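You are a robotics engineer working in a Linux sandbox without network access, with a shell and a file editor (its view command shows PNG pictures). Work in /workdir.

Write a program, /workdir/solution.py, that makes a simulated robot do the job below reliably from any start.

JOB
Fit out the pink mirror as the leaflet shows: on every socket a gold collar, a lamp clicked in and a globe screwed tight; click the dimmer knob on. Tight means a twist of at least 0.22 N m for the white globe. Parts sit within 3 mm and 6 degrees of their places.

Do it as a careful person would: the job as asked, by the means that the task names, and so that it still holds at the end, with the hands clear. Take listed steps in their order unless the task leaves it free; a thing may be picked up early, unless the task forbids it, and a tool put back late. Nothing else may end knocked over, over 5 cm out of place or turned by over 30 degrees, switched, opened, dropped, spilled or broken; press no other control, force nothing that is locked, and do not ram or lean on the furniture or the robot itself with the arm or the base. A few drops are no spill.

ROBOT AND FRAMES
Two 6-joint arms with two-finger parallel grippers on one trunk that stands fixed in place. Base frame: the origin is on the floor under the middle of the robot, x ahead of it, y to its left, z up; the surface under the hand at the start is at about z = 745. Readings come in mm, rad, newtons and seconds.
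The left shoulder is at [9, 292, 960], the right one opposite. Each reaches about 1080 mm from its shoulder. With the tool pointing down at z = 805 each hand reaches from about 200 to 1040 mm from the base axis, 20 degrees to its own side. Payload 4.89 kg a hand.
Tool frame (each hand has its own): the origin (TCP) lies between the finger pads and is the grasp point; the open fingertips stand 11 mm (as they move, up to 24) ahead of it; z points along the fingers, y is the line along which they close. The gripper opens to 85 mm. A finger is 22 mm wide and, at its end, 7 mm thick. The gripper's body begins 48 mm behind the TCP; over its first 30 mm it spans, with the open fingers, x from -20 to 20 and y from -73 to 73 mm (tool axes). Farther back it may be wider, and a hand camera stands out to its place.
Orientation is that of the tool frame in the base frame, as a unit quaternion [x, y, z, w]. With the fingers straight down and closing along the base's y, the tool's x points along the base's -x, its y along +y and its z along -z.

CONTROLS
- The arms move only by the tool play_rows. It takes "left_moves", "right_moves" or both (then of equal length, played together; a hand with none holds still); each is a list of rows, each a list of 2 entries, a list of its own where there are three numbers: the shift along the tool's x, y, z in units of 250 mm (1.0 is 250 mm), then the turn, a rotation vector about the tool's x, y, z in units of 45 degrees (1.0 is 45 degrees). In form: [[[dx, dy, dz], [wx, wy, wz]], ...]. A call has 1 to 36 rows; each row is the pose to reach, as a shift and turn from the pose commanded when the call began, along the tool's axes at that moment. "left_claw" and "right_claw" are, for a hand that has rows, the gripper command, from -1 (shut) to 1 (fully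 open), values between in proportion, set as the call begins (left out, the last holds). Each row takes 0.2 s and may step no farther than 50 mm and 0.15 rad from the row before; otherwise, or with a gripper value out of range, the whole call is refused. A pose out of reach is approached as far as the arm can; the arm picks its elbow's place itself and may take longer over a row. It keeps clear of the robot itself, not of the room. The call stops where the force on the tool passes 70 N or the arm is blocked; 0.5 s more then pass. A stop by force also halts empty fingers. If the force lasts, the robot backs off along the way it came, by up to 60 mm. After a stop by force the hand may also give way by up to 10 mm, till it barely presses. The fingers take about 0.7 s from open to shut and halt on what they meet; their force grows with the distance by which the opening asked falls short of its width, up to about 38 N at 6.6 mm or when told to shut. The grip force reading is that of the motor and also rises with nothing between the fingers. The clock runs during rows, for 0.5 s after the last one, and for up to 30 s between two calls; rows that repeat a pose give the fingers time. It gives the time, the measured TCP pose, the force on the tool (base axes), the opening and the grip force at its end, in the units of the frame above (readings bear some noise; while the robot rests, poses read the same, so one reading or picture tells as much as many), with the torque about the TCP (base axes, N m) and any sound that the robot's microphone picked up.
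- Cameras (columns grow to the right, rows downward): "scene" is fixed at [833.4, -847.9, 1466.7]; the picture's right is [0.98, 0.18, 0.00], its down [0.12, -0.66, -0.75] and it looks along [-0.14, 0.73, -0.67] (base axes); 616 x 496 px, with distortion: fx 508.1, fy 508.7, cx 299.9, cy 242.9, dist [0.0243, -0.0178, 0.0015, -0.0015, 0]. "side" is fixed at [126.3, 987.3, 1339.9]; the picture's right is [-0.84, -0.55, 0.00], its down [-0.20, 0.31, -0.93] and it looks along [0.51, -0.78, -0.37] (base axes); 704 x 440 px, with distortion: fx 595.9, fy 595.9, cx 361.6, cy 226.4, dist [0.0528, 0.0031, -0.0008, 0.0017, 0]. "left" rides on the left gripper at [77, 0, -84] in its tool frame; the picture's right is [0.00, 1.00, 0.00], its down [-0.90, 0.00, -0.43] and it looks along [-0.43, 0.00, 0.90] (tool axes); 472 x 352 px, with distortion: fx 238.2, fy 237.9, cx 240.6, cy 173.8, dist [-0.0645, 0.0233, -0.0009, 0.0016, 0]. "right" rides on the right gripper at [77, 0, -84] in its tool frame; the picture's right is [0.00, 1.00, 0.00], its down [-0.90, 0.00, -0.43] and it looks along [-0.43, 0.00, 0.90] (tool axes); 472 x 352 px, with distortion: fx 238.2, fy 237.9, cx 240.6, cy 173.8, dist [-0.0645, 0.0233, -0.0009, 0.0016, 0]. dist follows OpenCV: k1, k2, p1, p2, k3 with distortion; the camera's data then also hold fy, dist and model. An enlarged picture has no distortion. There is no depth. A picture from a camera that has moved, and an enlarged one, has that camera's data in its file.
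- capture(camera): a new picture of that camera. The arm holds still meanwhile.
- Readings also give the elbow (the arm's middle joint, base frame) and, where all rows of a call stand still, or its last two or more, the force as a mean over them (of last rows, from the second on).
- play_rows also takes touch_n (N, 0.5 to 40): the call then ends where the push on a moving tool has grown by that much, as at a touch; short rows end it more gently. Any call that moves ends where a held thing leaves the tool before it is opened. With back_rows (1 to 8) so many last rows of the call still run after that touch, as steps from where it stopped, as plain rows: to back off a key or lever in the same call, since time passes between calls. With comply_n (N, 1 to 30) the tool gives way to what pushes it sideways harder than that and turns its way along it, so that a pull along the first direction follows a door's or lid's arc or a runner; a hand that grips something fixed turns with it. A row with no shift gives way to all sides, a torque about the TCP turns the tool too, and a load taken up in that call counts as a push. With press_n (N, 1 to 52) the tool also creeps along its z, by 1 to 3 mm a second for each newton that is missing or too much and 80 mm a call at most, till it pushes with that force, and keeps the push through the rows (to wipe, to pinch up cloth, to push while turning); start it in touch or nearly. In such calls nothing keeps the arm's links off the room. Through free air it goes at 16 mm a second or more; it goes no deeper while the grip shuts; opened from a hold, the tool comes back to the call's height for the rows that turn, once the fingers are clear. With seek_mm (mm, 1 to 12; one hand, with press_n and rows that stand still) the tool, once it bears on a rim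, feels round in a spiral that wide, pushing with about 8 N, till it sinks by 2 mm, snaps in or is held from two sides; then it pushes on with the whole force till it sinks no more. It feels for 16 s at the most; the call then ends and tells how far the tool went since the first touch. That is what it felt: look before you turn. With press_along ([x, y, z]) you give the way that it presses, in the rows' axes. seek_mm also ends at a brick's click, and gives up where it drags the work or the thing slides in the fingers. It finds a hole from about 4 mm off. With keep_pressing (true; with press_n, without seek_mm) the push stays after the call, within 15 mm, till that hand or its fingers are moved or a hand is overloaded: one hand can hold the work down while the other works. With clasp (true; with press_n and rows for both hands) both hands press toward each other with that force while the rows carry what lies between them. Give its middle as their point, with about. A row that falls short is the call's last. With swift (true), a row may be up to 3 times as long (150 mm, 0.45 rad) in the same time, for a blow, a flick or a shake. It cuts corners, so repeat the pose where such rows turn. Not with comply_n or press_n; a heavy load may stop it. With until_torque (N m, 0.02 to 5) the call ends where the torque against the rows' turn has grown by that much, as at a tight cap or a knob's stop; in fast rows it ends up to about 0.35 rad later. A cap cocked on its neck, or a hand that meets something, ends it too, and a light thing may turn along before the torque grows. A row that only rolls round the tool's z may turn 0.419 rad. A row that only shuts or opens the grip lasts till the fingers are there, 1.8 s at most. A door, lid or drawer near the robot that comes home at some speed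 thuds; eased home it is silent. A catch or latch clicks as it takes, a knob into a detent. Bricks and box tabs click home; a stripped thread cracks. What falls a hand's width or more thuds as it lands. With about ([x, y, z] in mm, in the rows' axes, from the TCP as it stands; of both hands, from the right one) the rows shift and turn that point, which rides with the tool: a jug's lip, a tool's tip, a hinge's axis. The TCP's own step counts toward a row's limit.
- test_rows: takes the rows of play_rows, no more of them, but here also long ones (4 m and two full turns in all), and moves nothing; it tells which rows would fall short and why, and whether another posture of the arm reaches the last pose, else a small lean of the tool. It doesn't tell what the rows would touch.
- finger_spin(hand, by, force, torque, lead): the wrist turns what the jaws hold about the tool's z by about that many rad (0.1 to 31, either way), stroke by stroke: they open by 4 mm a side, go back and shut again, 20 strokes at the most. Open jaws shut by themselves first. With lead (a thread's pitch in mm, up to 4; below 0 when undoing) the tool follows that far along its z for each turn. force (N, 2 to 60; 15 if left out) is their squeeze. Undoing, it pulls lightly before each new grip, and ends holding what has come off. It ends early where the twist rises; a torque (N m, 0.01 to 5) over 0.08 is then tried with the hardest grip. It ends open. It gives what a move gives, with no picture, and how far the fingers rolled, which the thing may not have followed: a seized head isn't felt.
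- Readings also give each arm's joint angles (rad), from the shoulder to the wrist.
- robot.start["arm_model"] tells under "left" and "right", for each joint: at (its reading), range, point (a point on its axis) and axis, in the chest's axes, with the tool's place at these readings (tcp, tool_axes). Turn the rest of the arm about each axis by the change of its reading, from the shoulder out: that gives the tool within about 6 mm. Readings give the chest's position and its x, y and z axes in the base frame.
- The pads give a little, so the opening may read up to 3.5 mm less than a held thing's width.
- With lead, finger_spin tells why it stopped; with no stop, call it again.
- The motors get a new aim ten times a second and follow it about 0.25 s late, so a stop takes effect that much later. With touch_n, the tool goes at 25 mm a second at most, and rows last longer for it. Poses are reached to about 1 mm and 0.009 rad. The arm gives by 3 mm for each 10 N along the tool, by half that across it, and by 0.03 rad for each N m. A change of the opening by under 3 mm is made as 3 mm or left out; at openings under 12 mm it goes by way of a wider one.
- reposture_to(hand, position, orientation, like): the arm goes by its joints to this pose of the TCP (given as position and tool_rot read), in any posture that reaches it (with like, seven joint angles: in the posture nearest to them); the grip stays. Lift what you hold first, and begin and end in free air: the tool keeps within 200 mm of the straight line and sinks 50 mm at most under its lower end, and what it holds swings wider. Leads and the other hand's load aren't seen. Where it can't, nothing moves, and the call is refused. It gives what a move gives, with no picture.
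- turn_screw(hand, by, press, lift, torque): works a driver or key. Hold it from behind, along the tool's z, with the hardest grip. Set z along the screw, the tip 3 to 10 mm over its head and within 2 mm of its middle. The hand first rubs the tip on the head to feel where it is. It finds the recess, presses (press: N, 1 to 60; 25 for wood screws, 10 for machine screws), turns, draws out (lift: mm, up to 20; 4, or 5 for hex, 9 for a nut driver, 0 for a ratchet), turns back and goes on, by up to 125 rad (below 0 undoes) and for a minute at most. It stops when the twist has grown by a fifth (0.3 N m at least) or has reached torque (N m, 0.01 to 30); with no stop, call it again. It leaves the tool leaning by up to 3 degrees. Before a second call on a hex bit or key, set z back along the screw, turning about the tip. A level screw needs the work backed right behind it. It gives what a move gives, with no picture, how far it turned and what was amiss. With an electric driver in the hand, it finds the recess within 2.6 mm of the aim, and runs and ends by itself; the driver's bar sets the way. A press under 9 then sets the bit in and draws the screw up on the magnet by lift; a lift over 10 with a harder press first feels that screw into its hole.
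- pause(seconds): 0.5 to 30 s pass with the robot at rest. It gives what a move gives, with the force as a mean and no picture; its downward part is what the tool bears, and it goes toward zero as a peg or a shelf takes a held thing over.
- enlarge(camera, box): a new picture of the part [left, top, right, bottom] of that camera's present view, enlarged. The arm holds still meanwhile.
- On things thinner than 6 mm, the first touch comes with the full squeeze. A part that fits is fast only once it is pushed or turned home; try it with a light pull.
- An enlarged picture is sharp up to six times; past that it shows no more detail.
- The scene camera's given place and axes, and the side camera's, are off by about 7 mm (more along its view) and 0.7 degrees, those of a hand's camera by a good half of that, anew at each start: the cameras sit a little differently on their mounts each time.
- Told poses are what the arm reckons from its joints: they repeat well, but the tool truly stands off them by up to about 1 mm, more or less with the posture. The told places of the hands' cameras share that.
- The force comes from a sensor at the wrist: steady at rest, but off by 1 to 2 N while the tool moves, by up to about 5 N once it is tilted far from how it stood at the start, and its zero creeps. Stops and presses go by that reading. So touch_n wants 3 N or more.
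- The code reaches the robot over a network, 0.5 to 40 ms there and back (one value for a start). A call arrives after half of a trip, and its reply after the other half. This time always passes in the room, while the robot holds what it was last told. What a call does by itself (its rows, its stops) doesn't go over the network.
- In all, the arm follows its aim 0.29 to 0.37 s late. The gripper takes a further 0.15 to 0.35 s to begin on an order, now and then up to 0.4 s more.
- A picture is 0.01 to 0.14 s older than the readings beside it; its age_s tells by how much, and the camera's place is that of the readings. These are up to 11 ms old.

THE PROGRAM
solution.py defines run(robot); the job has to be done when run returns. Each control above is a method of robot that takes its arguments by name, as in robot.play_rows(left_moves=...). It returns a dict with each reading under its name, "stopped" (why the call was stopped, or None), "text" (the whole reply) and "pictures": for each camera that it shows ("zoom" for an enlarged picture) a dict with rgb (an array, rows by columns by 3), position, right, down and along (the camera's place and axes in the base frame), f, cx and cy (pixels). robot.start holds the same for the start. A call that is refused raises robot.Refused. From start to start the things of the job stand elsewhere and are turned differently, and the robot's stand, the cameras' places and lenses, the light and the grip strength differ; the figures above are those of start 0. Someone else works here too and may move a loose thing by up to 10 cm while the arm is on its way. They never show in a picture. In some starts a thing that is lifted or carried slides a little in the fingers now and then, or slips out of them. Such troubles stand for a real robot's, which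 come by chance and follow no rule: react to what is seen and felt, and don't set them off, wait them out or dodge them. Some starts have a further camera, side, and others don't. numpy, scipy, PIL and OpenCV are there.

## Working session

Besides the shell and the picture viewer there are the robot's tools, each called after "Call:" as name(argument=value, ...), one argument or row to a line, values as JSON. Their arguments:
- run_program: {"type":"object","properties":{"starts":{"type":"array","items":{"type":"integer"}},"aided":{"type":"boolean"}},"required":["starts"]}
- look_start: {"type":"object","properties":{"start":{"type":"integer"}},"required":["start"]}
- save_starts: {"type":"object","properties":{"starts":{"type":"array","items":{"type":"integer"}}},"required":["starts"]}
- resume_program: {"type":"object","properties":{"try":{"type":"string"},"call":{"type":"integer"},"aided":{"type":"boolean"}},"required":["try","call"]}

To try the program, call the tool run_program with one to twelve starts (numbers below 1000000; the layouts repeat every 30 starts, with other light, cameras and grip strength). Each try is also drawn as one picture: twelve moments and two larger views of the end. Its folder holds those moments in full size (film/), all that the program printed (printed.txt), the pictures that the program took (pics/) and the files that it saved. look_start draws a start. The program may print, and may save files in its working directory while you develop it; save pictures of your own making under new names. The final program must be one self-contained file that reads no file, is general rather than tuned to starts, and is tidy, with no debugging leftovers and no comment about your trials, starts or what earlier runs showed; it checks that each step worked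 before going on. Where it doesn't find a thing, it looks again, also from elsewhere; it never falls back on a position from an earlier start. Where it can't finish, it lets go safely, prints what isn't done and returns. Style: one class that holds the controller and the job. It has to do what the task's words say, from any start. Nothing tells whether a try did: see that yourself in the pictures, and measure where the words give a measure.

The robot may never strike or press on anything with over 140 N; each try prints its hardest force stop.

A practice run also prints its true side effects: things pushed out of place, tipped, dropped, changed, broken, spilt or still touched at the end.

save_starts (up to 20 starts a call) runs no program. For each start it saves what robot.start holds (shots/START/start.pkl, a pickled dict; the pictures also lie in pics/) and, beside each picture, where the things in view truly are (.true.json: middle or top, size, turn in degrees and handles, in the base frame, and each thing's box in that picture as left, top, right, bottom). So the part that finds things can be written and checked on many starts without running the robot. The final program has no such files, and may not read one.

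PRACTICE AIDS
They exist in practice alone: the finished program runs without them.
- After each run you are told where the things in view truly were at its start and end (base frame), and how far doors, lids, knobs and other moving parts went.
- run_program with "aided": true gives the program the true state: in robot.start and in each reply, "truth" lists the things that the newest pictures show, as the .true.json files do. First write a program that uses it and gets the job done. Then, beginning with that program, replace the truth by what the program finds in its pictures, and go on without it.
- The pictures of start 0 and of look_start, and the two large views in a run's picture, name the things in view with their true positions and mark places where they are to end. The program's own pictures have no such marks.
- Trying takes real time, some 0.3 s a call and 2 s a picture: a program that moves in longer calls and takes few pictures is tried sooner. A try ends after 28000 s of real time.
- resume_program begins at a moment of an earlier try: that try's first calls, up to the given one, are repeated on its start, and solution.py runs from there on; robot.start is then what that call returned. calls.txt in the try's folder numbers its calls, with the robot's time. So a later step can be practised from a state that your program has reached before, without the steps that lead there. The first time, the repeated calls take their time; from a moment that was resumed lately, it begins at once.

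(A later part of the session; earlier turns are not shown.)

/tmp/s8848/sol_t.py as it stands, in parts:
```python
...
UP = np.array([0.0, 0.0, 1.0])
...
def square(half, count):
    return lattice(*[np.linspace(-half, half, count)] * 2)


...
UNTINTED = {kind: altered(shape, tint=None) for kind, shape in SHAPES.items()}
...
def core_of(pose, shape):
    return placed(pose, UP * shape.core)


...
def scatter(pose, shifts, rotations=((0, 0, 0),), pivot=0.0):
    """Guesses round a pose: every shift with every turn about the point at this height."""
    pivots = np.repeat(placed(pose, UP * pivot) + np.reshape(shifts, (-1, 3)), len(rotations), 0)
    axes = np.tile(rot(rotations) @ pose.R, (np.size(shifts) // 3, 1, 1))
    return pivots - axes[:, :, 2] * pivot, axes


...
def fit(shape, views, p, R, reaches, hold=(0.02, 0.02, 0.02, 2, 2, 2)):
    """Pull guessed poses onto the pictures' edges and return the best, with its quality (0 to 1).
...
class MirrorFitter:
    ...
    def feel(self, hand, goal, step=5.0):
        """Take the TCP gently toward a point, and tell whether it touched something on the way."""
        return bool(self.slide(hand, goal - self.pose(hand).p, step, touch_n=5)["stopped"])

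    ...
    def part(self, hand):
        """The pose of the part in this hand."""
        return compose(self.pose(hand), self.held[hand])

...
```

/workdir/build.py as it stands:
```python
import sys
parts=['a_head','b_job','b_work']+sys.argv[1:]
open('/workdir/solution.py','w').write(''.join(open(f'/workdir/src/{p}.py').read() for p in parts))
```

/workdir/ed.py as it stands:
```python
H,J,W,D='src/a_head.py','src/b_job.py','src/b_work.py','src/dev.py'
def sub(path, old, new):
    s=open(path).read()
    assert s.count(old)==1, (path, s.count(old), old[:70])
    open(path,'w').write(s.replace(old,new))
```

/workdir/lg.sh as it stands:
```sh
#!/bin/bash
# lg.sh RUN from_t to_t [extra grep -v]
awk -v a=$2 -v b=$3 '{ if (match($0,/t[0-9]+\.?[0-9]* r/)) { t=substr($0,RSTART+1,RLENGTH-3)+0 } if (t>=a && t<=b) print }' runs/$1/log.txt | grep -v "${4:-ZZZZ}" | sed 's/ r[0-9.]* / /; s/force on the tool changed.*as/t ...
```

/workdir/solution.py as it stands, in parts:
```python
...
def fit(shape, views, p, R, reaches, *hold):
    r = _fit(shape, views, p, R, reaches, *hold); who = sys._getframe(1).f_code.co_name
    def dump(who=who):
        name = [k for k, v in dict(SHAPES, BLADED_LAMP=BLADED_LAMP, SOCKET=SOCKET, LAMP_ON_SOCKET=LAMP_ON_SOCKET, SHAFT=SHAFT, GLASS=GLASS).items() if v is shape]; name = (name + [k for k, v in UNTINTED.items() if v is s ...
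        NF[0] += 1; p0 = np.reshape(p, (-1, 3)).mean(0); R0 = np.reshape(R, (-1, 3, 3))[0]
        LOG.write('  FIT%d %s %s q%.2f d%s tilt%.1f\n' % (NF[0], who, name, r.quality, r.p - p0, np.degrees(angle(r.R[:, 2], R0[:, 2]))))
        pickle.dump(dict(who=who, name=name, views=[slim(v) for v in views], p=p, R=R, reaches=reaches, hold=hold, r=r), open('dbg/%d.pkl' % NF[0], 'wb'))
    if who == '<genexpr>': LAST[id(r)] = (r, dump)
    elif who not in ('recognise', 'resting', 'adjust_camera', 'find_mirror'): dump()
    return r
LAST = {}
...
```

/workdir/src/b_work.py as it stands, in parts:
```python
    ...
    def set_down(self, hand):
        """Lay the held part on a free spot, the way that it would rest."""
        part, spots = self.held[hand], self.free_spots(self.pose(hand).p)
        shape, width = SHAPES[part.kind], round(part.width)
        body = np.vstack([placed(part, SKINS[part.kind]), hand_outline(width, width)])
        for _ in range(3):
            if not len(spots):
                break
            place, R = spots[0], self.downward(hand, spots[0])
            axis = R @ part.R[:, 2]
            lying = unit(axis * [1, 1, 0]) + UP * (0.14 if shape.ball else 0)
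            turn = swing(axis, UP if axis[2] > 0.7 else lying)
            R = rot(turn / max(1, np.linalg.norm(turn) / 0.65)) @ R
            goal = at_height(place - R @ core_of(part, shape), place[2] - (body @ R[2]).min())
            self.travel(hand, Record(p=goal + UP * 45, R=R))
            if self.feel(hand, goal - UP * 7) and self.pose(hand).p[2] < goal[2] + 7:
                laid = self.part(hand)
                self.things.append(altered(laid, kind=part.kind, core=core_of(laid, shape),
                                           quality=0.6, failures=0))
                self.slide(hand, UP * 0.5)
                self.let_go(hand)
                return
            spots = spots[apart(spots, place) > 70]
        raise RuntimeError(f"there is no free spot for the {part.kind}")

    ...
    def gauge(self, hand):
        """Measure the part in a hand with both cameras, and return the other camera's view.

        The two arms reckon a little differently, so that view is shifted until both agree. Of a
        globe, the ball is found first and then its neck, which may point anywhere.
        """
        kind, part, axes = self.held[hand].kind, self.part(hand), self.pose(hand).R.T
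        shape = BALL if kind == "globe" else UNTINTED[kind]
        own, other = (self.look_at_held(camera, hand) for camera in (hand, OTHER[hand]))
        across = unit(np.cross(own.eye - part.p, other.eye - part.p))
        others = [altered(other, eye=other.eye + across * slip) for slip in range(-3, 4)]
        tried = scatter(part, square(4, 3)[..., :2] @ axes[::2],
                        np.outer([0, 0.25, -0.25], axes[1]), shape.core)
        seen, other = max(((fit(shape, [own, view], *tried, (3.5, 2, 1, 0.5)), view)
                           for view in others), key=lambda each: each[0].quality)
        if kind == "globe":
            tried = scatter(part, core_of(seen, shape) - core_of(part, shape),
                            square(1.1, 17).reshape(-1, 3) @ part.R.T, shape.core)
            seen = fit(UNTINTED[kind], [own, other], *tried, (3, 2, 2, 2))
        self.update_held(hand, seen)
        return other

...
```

```bash
cd /workdir && python3 - <<'E'
from ed import *
sub(W,'''            tried = scatter(part, core_of(seen, shape) - core_of(part, shape),
                            square(1.1, 17).reshape(-1, 3) @ part.R.T, shape.core)
            seen = fit(UNTINTED[kind], [own, other], *tried, (3, 2, 2, 2))
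''','''            shift = core_of(seen, shape) - core_of(part, shape)
            slightly, widely = (
                fit(UNTINTED[kind], [own, other],
                    *scatter(part, shift, tilts.reshape(-1, 3) @ part.R.T, shape.core), (3, 2, 2, 2))
                for tilts in (square(0.28, 5), square(1.1, 17)))
            seen = widely if widely.quality > slightly.quality + 0.05 else slightly
''')
sub(W,"if self.feel(hand, goal - UP * 7) and","if self.feel(hand, goal - UP * 25) and")
E
W=200 ./lg.sh 037_start35 590 682 | grep -v -E 'park<|travel<'; W=200 ./lg.sh 037_start42 1285 1345 | grep -v -E 'park<'; W=200 ./lg.sh 037_start42 155 175
```

```text
 STOCK82 h[563 311 763] 0 q0.72; l[463 252 751] 93 q0.53
@t594 pick lamp [463.1 252.1 751.2] tilt 93 left pass cost 0.1 lean 0 open 28 place 5
 FIT83 pick lamp q0.56 d[0.4 0.6 0. ] tilt0.3
 #387 t602.5 feel<pick l n10 touch_n=5 p[470.9 268.7 770.8] F[0.6 -0.1 0.0] T0.03 w28.0/0 q-1.94 
 #388 t603.8 set_grip<close_on l n1 claw=-1.0 p[470.9 268.7 770.8] F[0.3 -0.1 0.2] T0.03 w14.4/30 q-1.94 
 #389 t604.7 pick<pick l n1 p[470.7 269.2 815.4] F[0.6 0.1 -0.2] T0.0 w14.4/30 q-1.94 
@t605 held left [ 0.4 -0. 18.7] axis [-57.2 0.2 3.1] blade -7
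 #391 t611.9 hand_over r n18 claw=-0.29 p[478.6 -66.5 948.8] F[-0.6 -0.2 -0.7] T-0.03 w29.2/0 q0.15 
 FIT84 gauge lamp q0.63 d[ 0.6 -0.6 0.2] tilt0.9
 #394 t615.3 settle<hand_over r n4 touch_n=8 p[479.5 -28.0 916.5] F[-0.5 0.1 -0.2] T0.0 w29.2/0 q0.28 
 #395 t616.4 settle<hand_over r n2 p[479.1 -26.9 915.1] F[-0.6 0.0 0.0] T-0.02 w29.2/0 q0.29 
 #396 t617.9 set_grip<close_on r n1 claw=-1.0 p[479.1 -26.8 915.1] F[-0.5 0.3 0.0] T-0.02 w13.2/29 q0.29 
 #397 t619.4 set_grip<hand_over l n1 claw=-0.19 p[478.5 12.9 901.9] F[0.4 1.4 -0.1] T-0.04 w34.4/0 q-1.26 
 #398 t621.4 hand_over l n3 claw=1.0 p[478.6 34.9 922.2] F[0.6 1.1 -0.6] T-0.08 w85.2/0 q-1.32 
 FIT85 gauge lamp q0.51 d[-1.6 -0.5 -1.7] tilt3.3
 FIT86 find_blade BLADED_LAMP q0.57 d[ 0.4 0. -0.1] tilt2.0
@t621 held right [ 1.8 -1.8 36.9] axis [ -2.7 1.9 -57.2] blade 101
@t621 install right 5 ck 621.4
 FIT87 hover SOCKET q0.63 d[ 0.2 -0.3 0. ] tilt0.0
 FIT88 has_slid lamp q0.38 d[ 0.9 2. -0. ] tilt2.7
@t628 held right [ 0.6 0. 36.9] axis [ -0.3 0.8 -57.3] blade 101
 #405 t629.9 settle<line_up r n5 p[578.8 -5.5 851.4] F[0.7 0.4 1.3] T0.06 w13.2/30 q0.29 
 #406 t631.0 settle<line_up r n2 p[577.6 -4.9 851.6] F[0.1 -0.2 1.2] T0.03 w13.2/30 q0.28 
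@t631 middle [577.4 -4.7 803.2] off [ 0.1 -0.1 0. ]
 short 11.5
 #407 t632.6 feel<lower r n8 touch_n=5 p[577.4 -5.3 846.9] F[0.2 -0.5 1.1] T0.05 w13.2/30 q0.28 row 5 (right) touch 
 short 6.8
 #408 t650.3 press<click_in r n12 press_n=30 seek_mm=4 p[579.0 -3.3 840.4] F[-6.7 -9.6 9.5] T0.05 w13.2/30 q0.27 ['the right tool went since the first touch: [0.9 2.0 -1.0]']
 #409 t651.2 press<click_in r n1 p[579.0 -3.3 840.4] F[-4.3 -8.4 5.0] T0.04 w13.2/30 q0.27 
 short 0.3
 #410 t653.5 feel<click_in r n8 touch_n=5 p[579.1 -2.8 843.7] F[-3.6 -5.1 0.9] T-0.02 w13.2/29 q0.27 
 #411 t654.6 install<install r n2 p[579.6 -1.8 894.9] F[0.2 0.0 0.8] T0.03 w13.2/30 q0.28 
 #413 t661.8 show<install l n20 claw=1.0 p[477.2 38.6 926.1] F[0.3 1.7 -0.3] T-0.04 w85.2/0 q-1.33 
 FIT89 gauge lamp q0.54 d[-0.3 -1.4 -0.6] tilt0.8
 FIT90 find_blade BLADED_LAMP q0.59 d[ 0. -0.3 0.1] tilt0.6
 #416 t663.9 gauge_for_fitting<gauge_for_fitting r n5 p[481.9 -25.4 915.6] F[0.0 0.0 -0.6] T0.06 w13.2/30 q0.36 
 FIT91 gauge lamp q0.53 d[-0.6 0.4 0.3] tilt0.5
 FIT92 find_blade BLADED_LAMP q0.58 d[ 0. 0.3 -0.1] tilt0.4
@t664 held right [ 0.2 -1.3 36. ] axis [ -0.5 0. -57.3] blade 102
 FIT93 hover SOCKET q0.65 d[0.2 1.5 0. ] tilt0.0
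 FIT94 has_slid lamp q0.52 d[-0.8 1.5 -0. ] tilt0.4
@t671 held right [ 0.7 0.3 36. ] axis [ -0.1 0. -57.3] blade 102
 #423 t672.4 settle<line_up r n5 p[579.6 -1.6 852.4] F[0.1 0.4 1.3] T0.04 w13.2/30 q0.27 
 #424 t673.5 settle<line_up r n2 p[578.2 -3.2 850.4] F[0.3 0.0 1.3] T0.04 w13.2/30 q0.27 
@t674 middle [577.5 -3. 803.2] off [0.1 0.8 0. ]
 short 11.2
 #425 t675.7 feel<lower r n8 touch_n=5 p[578.4 -3.2 840.5] F[0.3 0.1 2.7] T0.06 w13.2/30 q0.27 row 8 (right) touch 
 short 1.3
 #426 t678.8 press<click_in r n12 press_n=25 p[578.6 -3.1 838.3] F[-4.4 -2.7 23.1] T0.05 w13.2/30 q0.27 ['heard: snap']
 #427 t679.7 press<click_in r n1 p[578.6 -3.1 838.3] F[-1.9 -1.4 13.1] T0.05 w13.2/30 q0.27 
 #428 t681.5 set_grip<let_go r n1 claw=-0.25 p[578.6 -3.2 838.3] F[-0.3 0.3 0.9] T0.05 w32.4/0 q0.27 
 #788 t1285.5 set_grip<regrip l n1 claw=-0.09 p[527.2 -104.6 836.5] F[-0.1 0.1 0.0] T-0.02 w44.2/24 q2.85 
 #789 t1288.4 roll<screw_tight l n15 until_torque=0.2 p[527.0 -104.5 836.0] F[-0.2 0.7 -0.1] T-0.21 w42.2/20 q0.86 row 12 (left) TORQUE 
 #790 t1289.7 roll<tighten l n3 p[527.0 -104.5 836.0] F[-0.1 0.1 -0.1] T0.23 w42.2/19 q0.85 
 #791 t1291.0 roll<tighten l n3 p[527.0 -104.5 836.0] F[-0.3 0.4 0.0] T0.3 w42.2/20 q0.80 
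 #792 t1292.3 roll<tighten l n3 p[527.1 -104.5 836.0] F[0.3 0.5 0.5] T0.45 w42.9/19 q0.75 
 #793 t1293.6 set_grip<let_go l n1 claw=0.32 p[527.1 -104.5 836.0] F[0.8 -0.3 -0.5] T0.01 w56.3/0 q0.74 
 #794 t1294.7 let_go<screw_tight l n2 p[527.0 -104.3 881.1] F[0.4 -0.6 -1.0] T-0.02 w56.3/0 q0.74 
 FIT136 is_on globe q0.87 d[-0.3 0.1 0. ] tilt0.0
@t1295 DONE
@t1295 fit_one knob vacant [6] known 2 ck 1294.7
 #796 t1297.4 travel<look_down l n9 claw=1.0 p[485.2 -354.9 914.9] F[0.7 0.6 -0.7] T-0.02 w85.1/0 q0.38 
 #798 t1298.9 travel<look_down l n4 claw=1.0 p[558.0 -326.6 914.5] F[0.5 0.0 0.0] T-0.01 w85.1/0 q0.30 
 STOCK137 k[ 515 -354 762] 0 q0.63
@t1299 pick knob [ 514.9 -354.1 761.8] tilt 0 left fit cost -0.3 lean 0 open 38 place 6
 #800 t1301.7 travel<pick l n8 claw=-0.11 p[515.4 -354.2 828.8] F[0.0 0.2 -0.1] T0.0 w38.1/0 q-0.15 
 FIT138 pick knob q0.04 d[-1.3 2.8 -0. ] tilt0.0
@t1302 TROUBLE RuntimeError the knob is not where it was
 #802 t1303.0 set_grip<let_go l n1 claw=0.2 p[515.4 -354.3 828.8] F[-0.2 0.3 -0.3] T0.01 w51.2/0 q-0.15 
 #803 t1304.1 let_go<free_hands l n2 p[515.5 -354.1 873.3] F[0.2 0.4 -0.7] T-0.01 w51.2/0 q-0.15 
@t1304 fit_one knob vacant [6] known 2 ck 1304.1
 #805 t1311.7 travel<look_down r n6 claw=1.0 p[513.3 -749.8 906.2] F[0.1 1.6 0.7] T-0.01 w85.1/0 q0.16 
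 #807 t1313.6 travel<look_down r n6 claw=1.0 p[590.7 -704.4 906.5] F[0.1 0.7 0.4] T-0.01 w85.1/0 q0.32 
 STOCK139 
@t1314 TROUBLE RuntimeError the knob is no longer there
 #809 t1315.7 set_grip<let_go r n1 claw=1.0 p[590.7 -704.5 906.5] F[0.2 0.6 0.3] T-0.02 w85.1/0 q0.32 
 #810 t1316.8 let_go<free_hands r n2 p[590.4 -703.9 951.0] F[0.5 0.8 -0.7] T-0.02 w85.1/0 q0.32 
@t1317 fit_one knob vacant [6] known 1 ck 1316.8
 #812 t1324.3 travel<look_down l n26 claw=1.0 p[478.7 -375.9 914.9] F[0.2 0.5 0.2] T-0.01 w85.1/0 q-0.10 
 #814 t1325.9 travel<look_down l n4 claw=1.0 p[554.5 -331.5 914.9] F[-0.2 0.4 -0.2] T0.0 w85.1/0 q-0.19 
 STOCK140 k[ 580 -304 762] 0 q0.65
@t1326 TROUBLE RuntimeError the knob is no longer there
 #816 t1327.1 set_grip<let_go l n1 claw=1.0 p[554.5 -331.5 914.8] F[-0.2 0.0 -0.2] T0.0 w85.1/0 q-0.19 
 #817 t1328.2 let_go<free_hands l n2 p[547.2 -320.4 959.8] F[0.0 0.0 0.0] T-0.02 w85.1/0 q-0.20 
@t1328 fit_one knob vacant [6] known 1 ck 1328.2
 #819 t1336.8 travel<look_down r n12 claw=1.0 p[626.5 -319.3 914.4] F[0.4 1.3 -0.3] T-0.01 w85.1/0 q-0.78 
 #821 t1338.3 travel<look_down r n4 claw=1.0 p[567.4 -252.9 914.7] F[0.6 1.3 0.5] T-0.02 w85.1/0 q-0.65 
 STOCK141 k[ 579 -306 761] 0 q0.58
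@t1338 pick knob [ 578.8 -306. 761.3] tilt 0 right fit cost -0.3 lean 0 open 38 place 6
 #823 t1341.1 travel<pick r n8 claw=-0.11 p[577.6 -305.3 826.9] F[0.8 1.5 0.6] T-0.02 w38.1/0 q-0.30 
 FIT142 pick knob q0.70 d[-0.2 0.1 -0. ] tilt0.0
 #825 t1343.8 feel<pick r n10 touch_n=5 p[578.8 -306.1 780.8] F[0.9 1.1 0.6] T-0.02 w38.1/0 q-0.30 
 #114 t155.5 travel<look_down l n4 claw=1.0 p[784.6 248.2 915.6] F[0.9 -0.2 -0.5] T0.01 w85.1/0 q-0.24 
 STOCK23 c[746 215 759] 0 q0.65; c[769 290 759] 0 q0.63
@t156 pick collar [746.3 215.2 759.4] tilt 0 left fit cost -0.3 lean 0 open 54 place 2
 #116 t158.0 travel<pick l n6 claw=0.27 p[747.0 214.5 826.3] F[0.8 -0.5 0.2] T0.02 w54.4/0 q-0.17 
 FIT24 pick collar q0.76 d[0.1 0. 0. ] tilt0.1
 #118 t160.8 feel<pick l n10 touch_n=5 p[746.7 215.1 776.7] F[1.0 0.1 0.5] T0.01 w54.4/0 q-0.17 
 #119 t162.9 set_grip<close_on l n1 claw=-1.0 p[746.6 215.1 776.6] F[1.3 0.1 0.3] T0.01 w39.7/40 q-0.17 
 #120 t163.8 pick<pick l n1 p[746.8 215.0 822.5] F[0.6 -0.4 -0.2] T-0.01 w36.8/2 q-0.17 
@t164 held left [ 0.3 -0. 23.2] axis [ -0.2 0.3 -57.3] blade 164
@t164 install left 2 ck 163.8
 #121 t164.4 travel<hover l n8 p[746.5 215.0 830.6] F[0.6 -0.1 -0.1] T-0.02 w0.0/2 q-0.16 row 1 (left) held thing left the tool; the commanded p 
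@t164 TROUBLE RuntimeError the left hand was stopped: stopped in row 1 (left hand): the held thing left the tool; the commanded pose is now the measured one
 #122 t165.7 set_grip<let_go l n1 claw=-0.25 p[746.5 215.0 830.7] F[1.1 0.4 -0.3] T-0.02 w32.0/0 q-0.16 
 #123 t166.8 let_go<free_hands l n2 p[746.0 214.7 875.6] F[0.5 0.0 -0.3] T0.0 w32.0/0 q-0.16 
 #124 t169.1 travel<look_down l n8 claw=1.0 p[754.3 218.2 999.5] F[-0.1 0.2 -0.4] T-0.01 w85.1/0 q0.50 
 STOCK25 c[729 356 760] 0 q0.75; c[769 290 759] 0 q0.71; l[653 358 761] 93 q0.68; c[746 213 759] 0 q0.66
@t169 fit_one collar vacant [2 3 4 5] known 4 ck 169.1
 #126 t172.9 travel<look_down l n5 claw=1.0 p[780.5 173.6 914.3] F[0.5 0.4 0.3] T0.01 w85.1/0 q0.36 
 #128 t174.4 travel<look_down l n4 claw=1.0 p[762.2 262.2 914.6] F[0.7 -0.5 -0.5] T-0.01 w85.1/0 q0.24 
 STOCK26 c[769 291 759] 0 q0.74; c[746 213 759] 0 q0.66
@t174 pick collar [745.5 212.9 759.4] tilt 0 left fit cost -0.3 lean 0 open 54 place 2
```

```bash
cd /workdir && python3 - <<'E'
from ed import *
sub(W,'''            slightly, widely = (
                fit(UNTINTED[kind], [own, other],
                    *scatter(part, shift, tilts.reshape(-1, 3) @ part.R.T, shape.core), (3, 2, 2, 2))
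                for tilts in (square(0.28, 5), square(1.1, 17)))
''','''            fans = [scatter(part, shift, square(*fan).reshape(-1, 3) @ part.R.T, shape.core)
                    for fan in ((0.28, 5), (1.1, 17))]
            slightly, widely = (fit(UNTINTED[kind], [own, other], *fan, (3, 2, 2, 2))
                                for fan in fans)
''')
sub(D,"    if who == '<genexpr>': LAST","    if who == '<genexpr>': LAST")
E
python3 build.py c_run && awk 'length>100' solution.py; python3 -m pyflakes solution.py 2>&1 | head; python3 build.py dev d_full; python3 t_mock.py 0 1 2>&1 | tail -3; python3 build.py dev d_full
```

```text
python3.13: No module named pyflakes
0 t973 gap 219 {'c-shift': 1, 'l-shift': 2} {} {}
```

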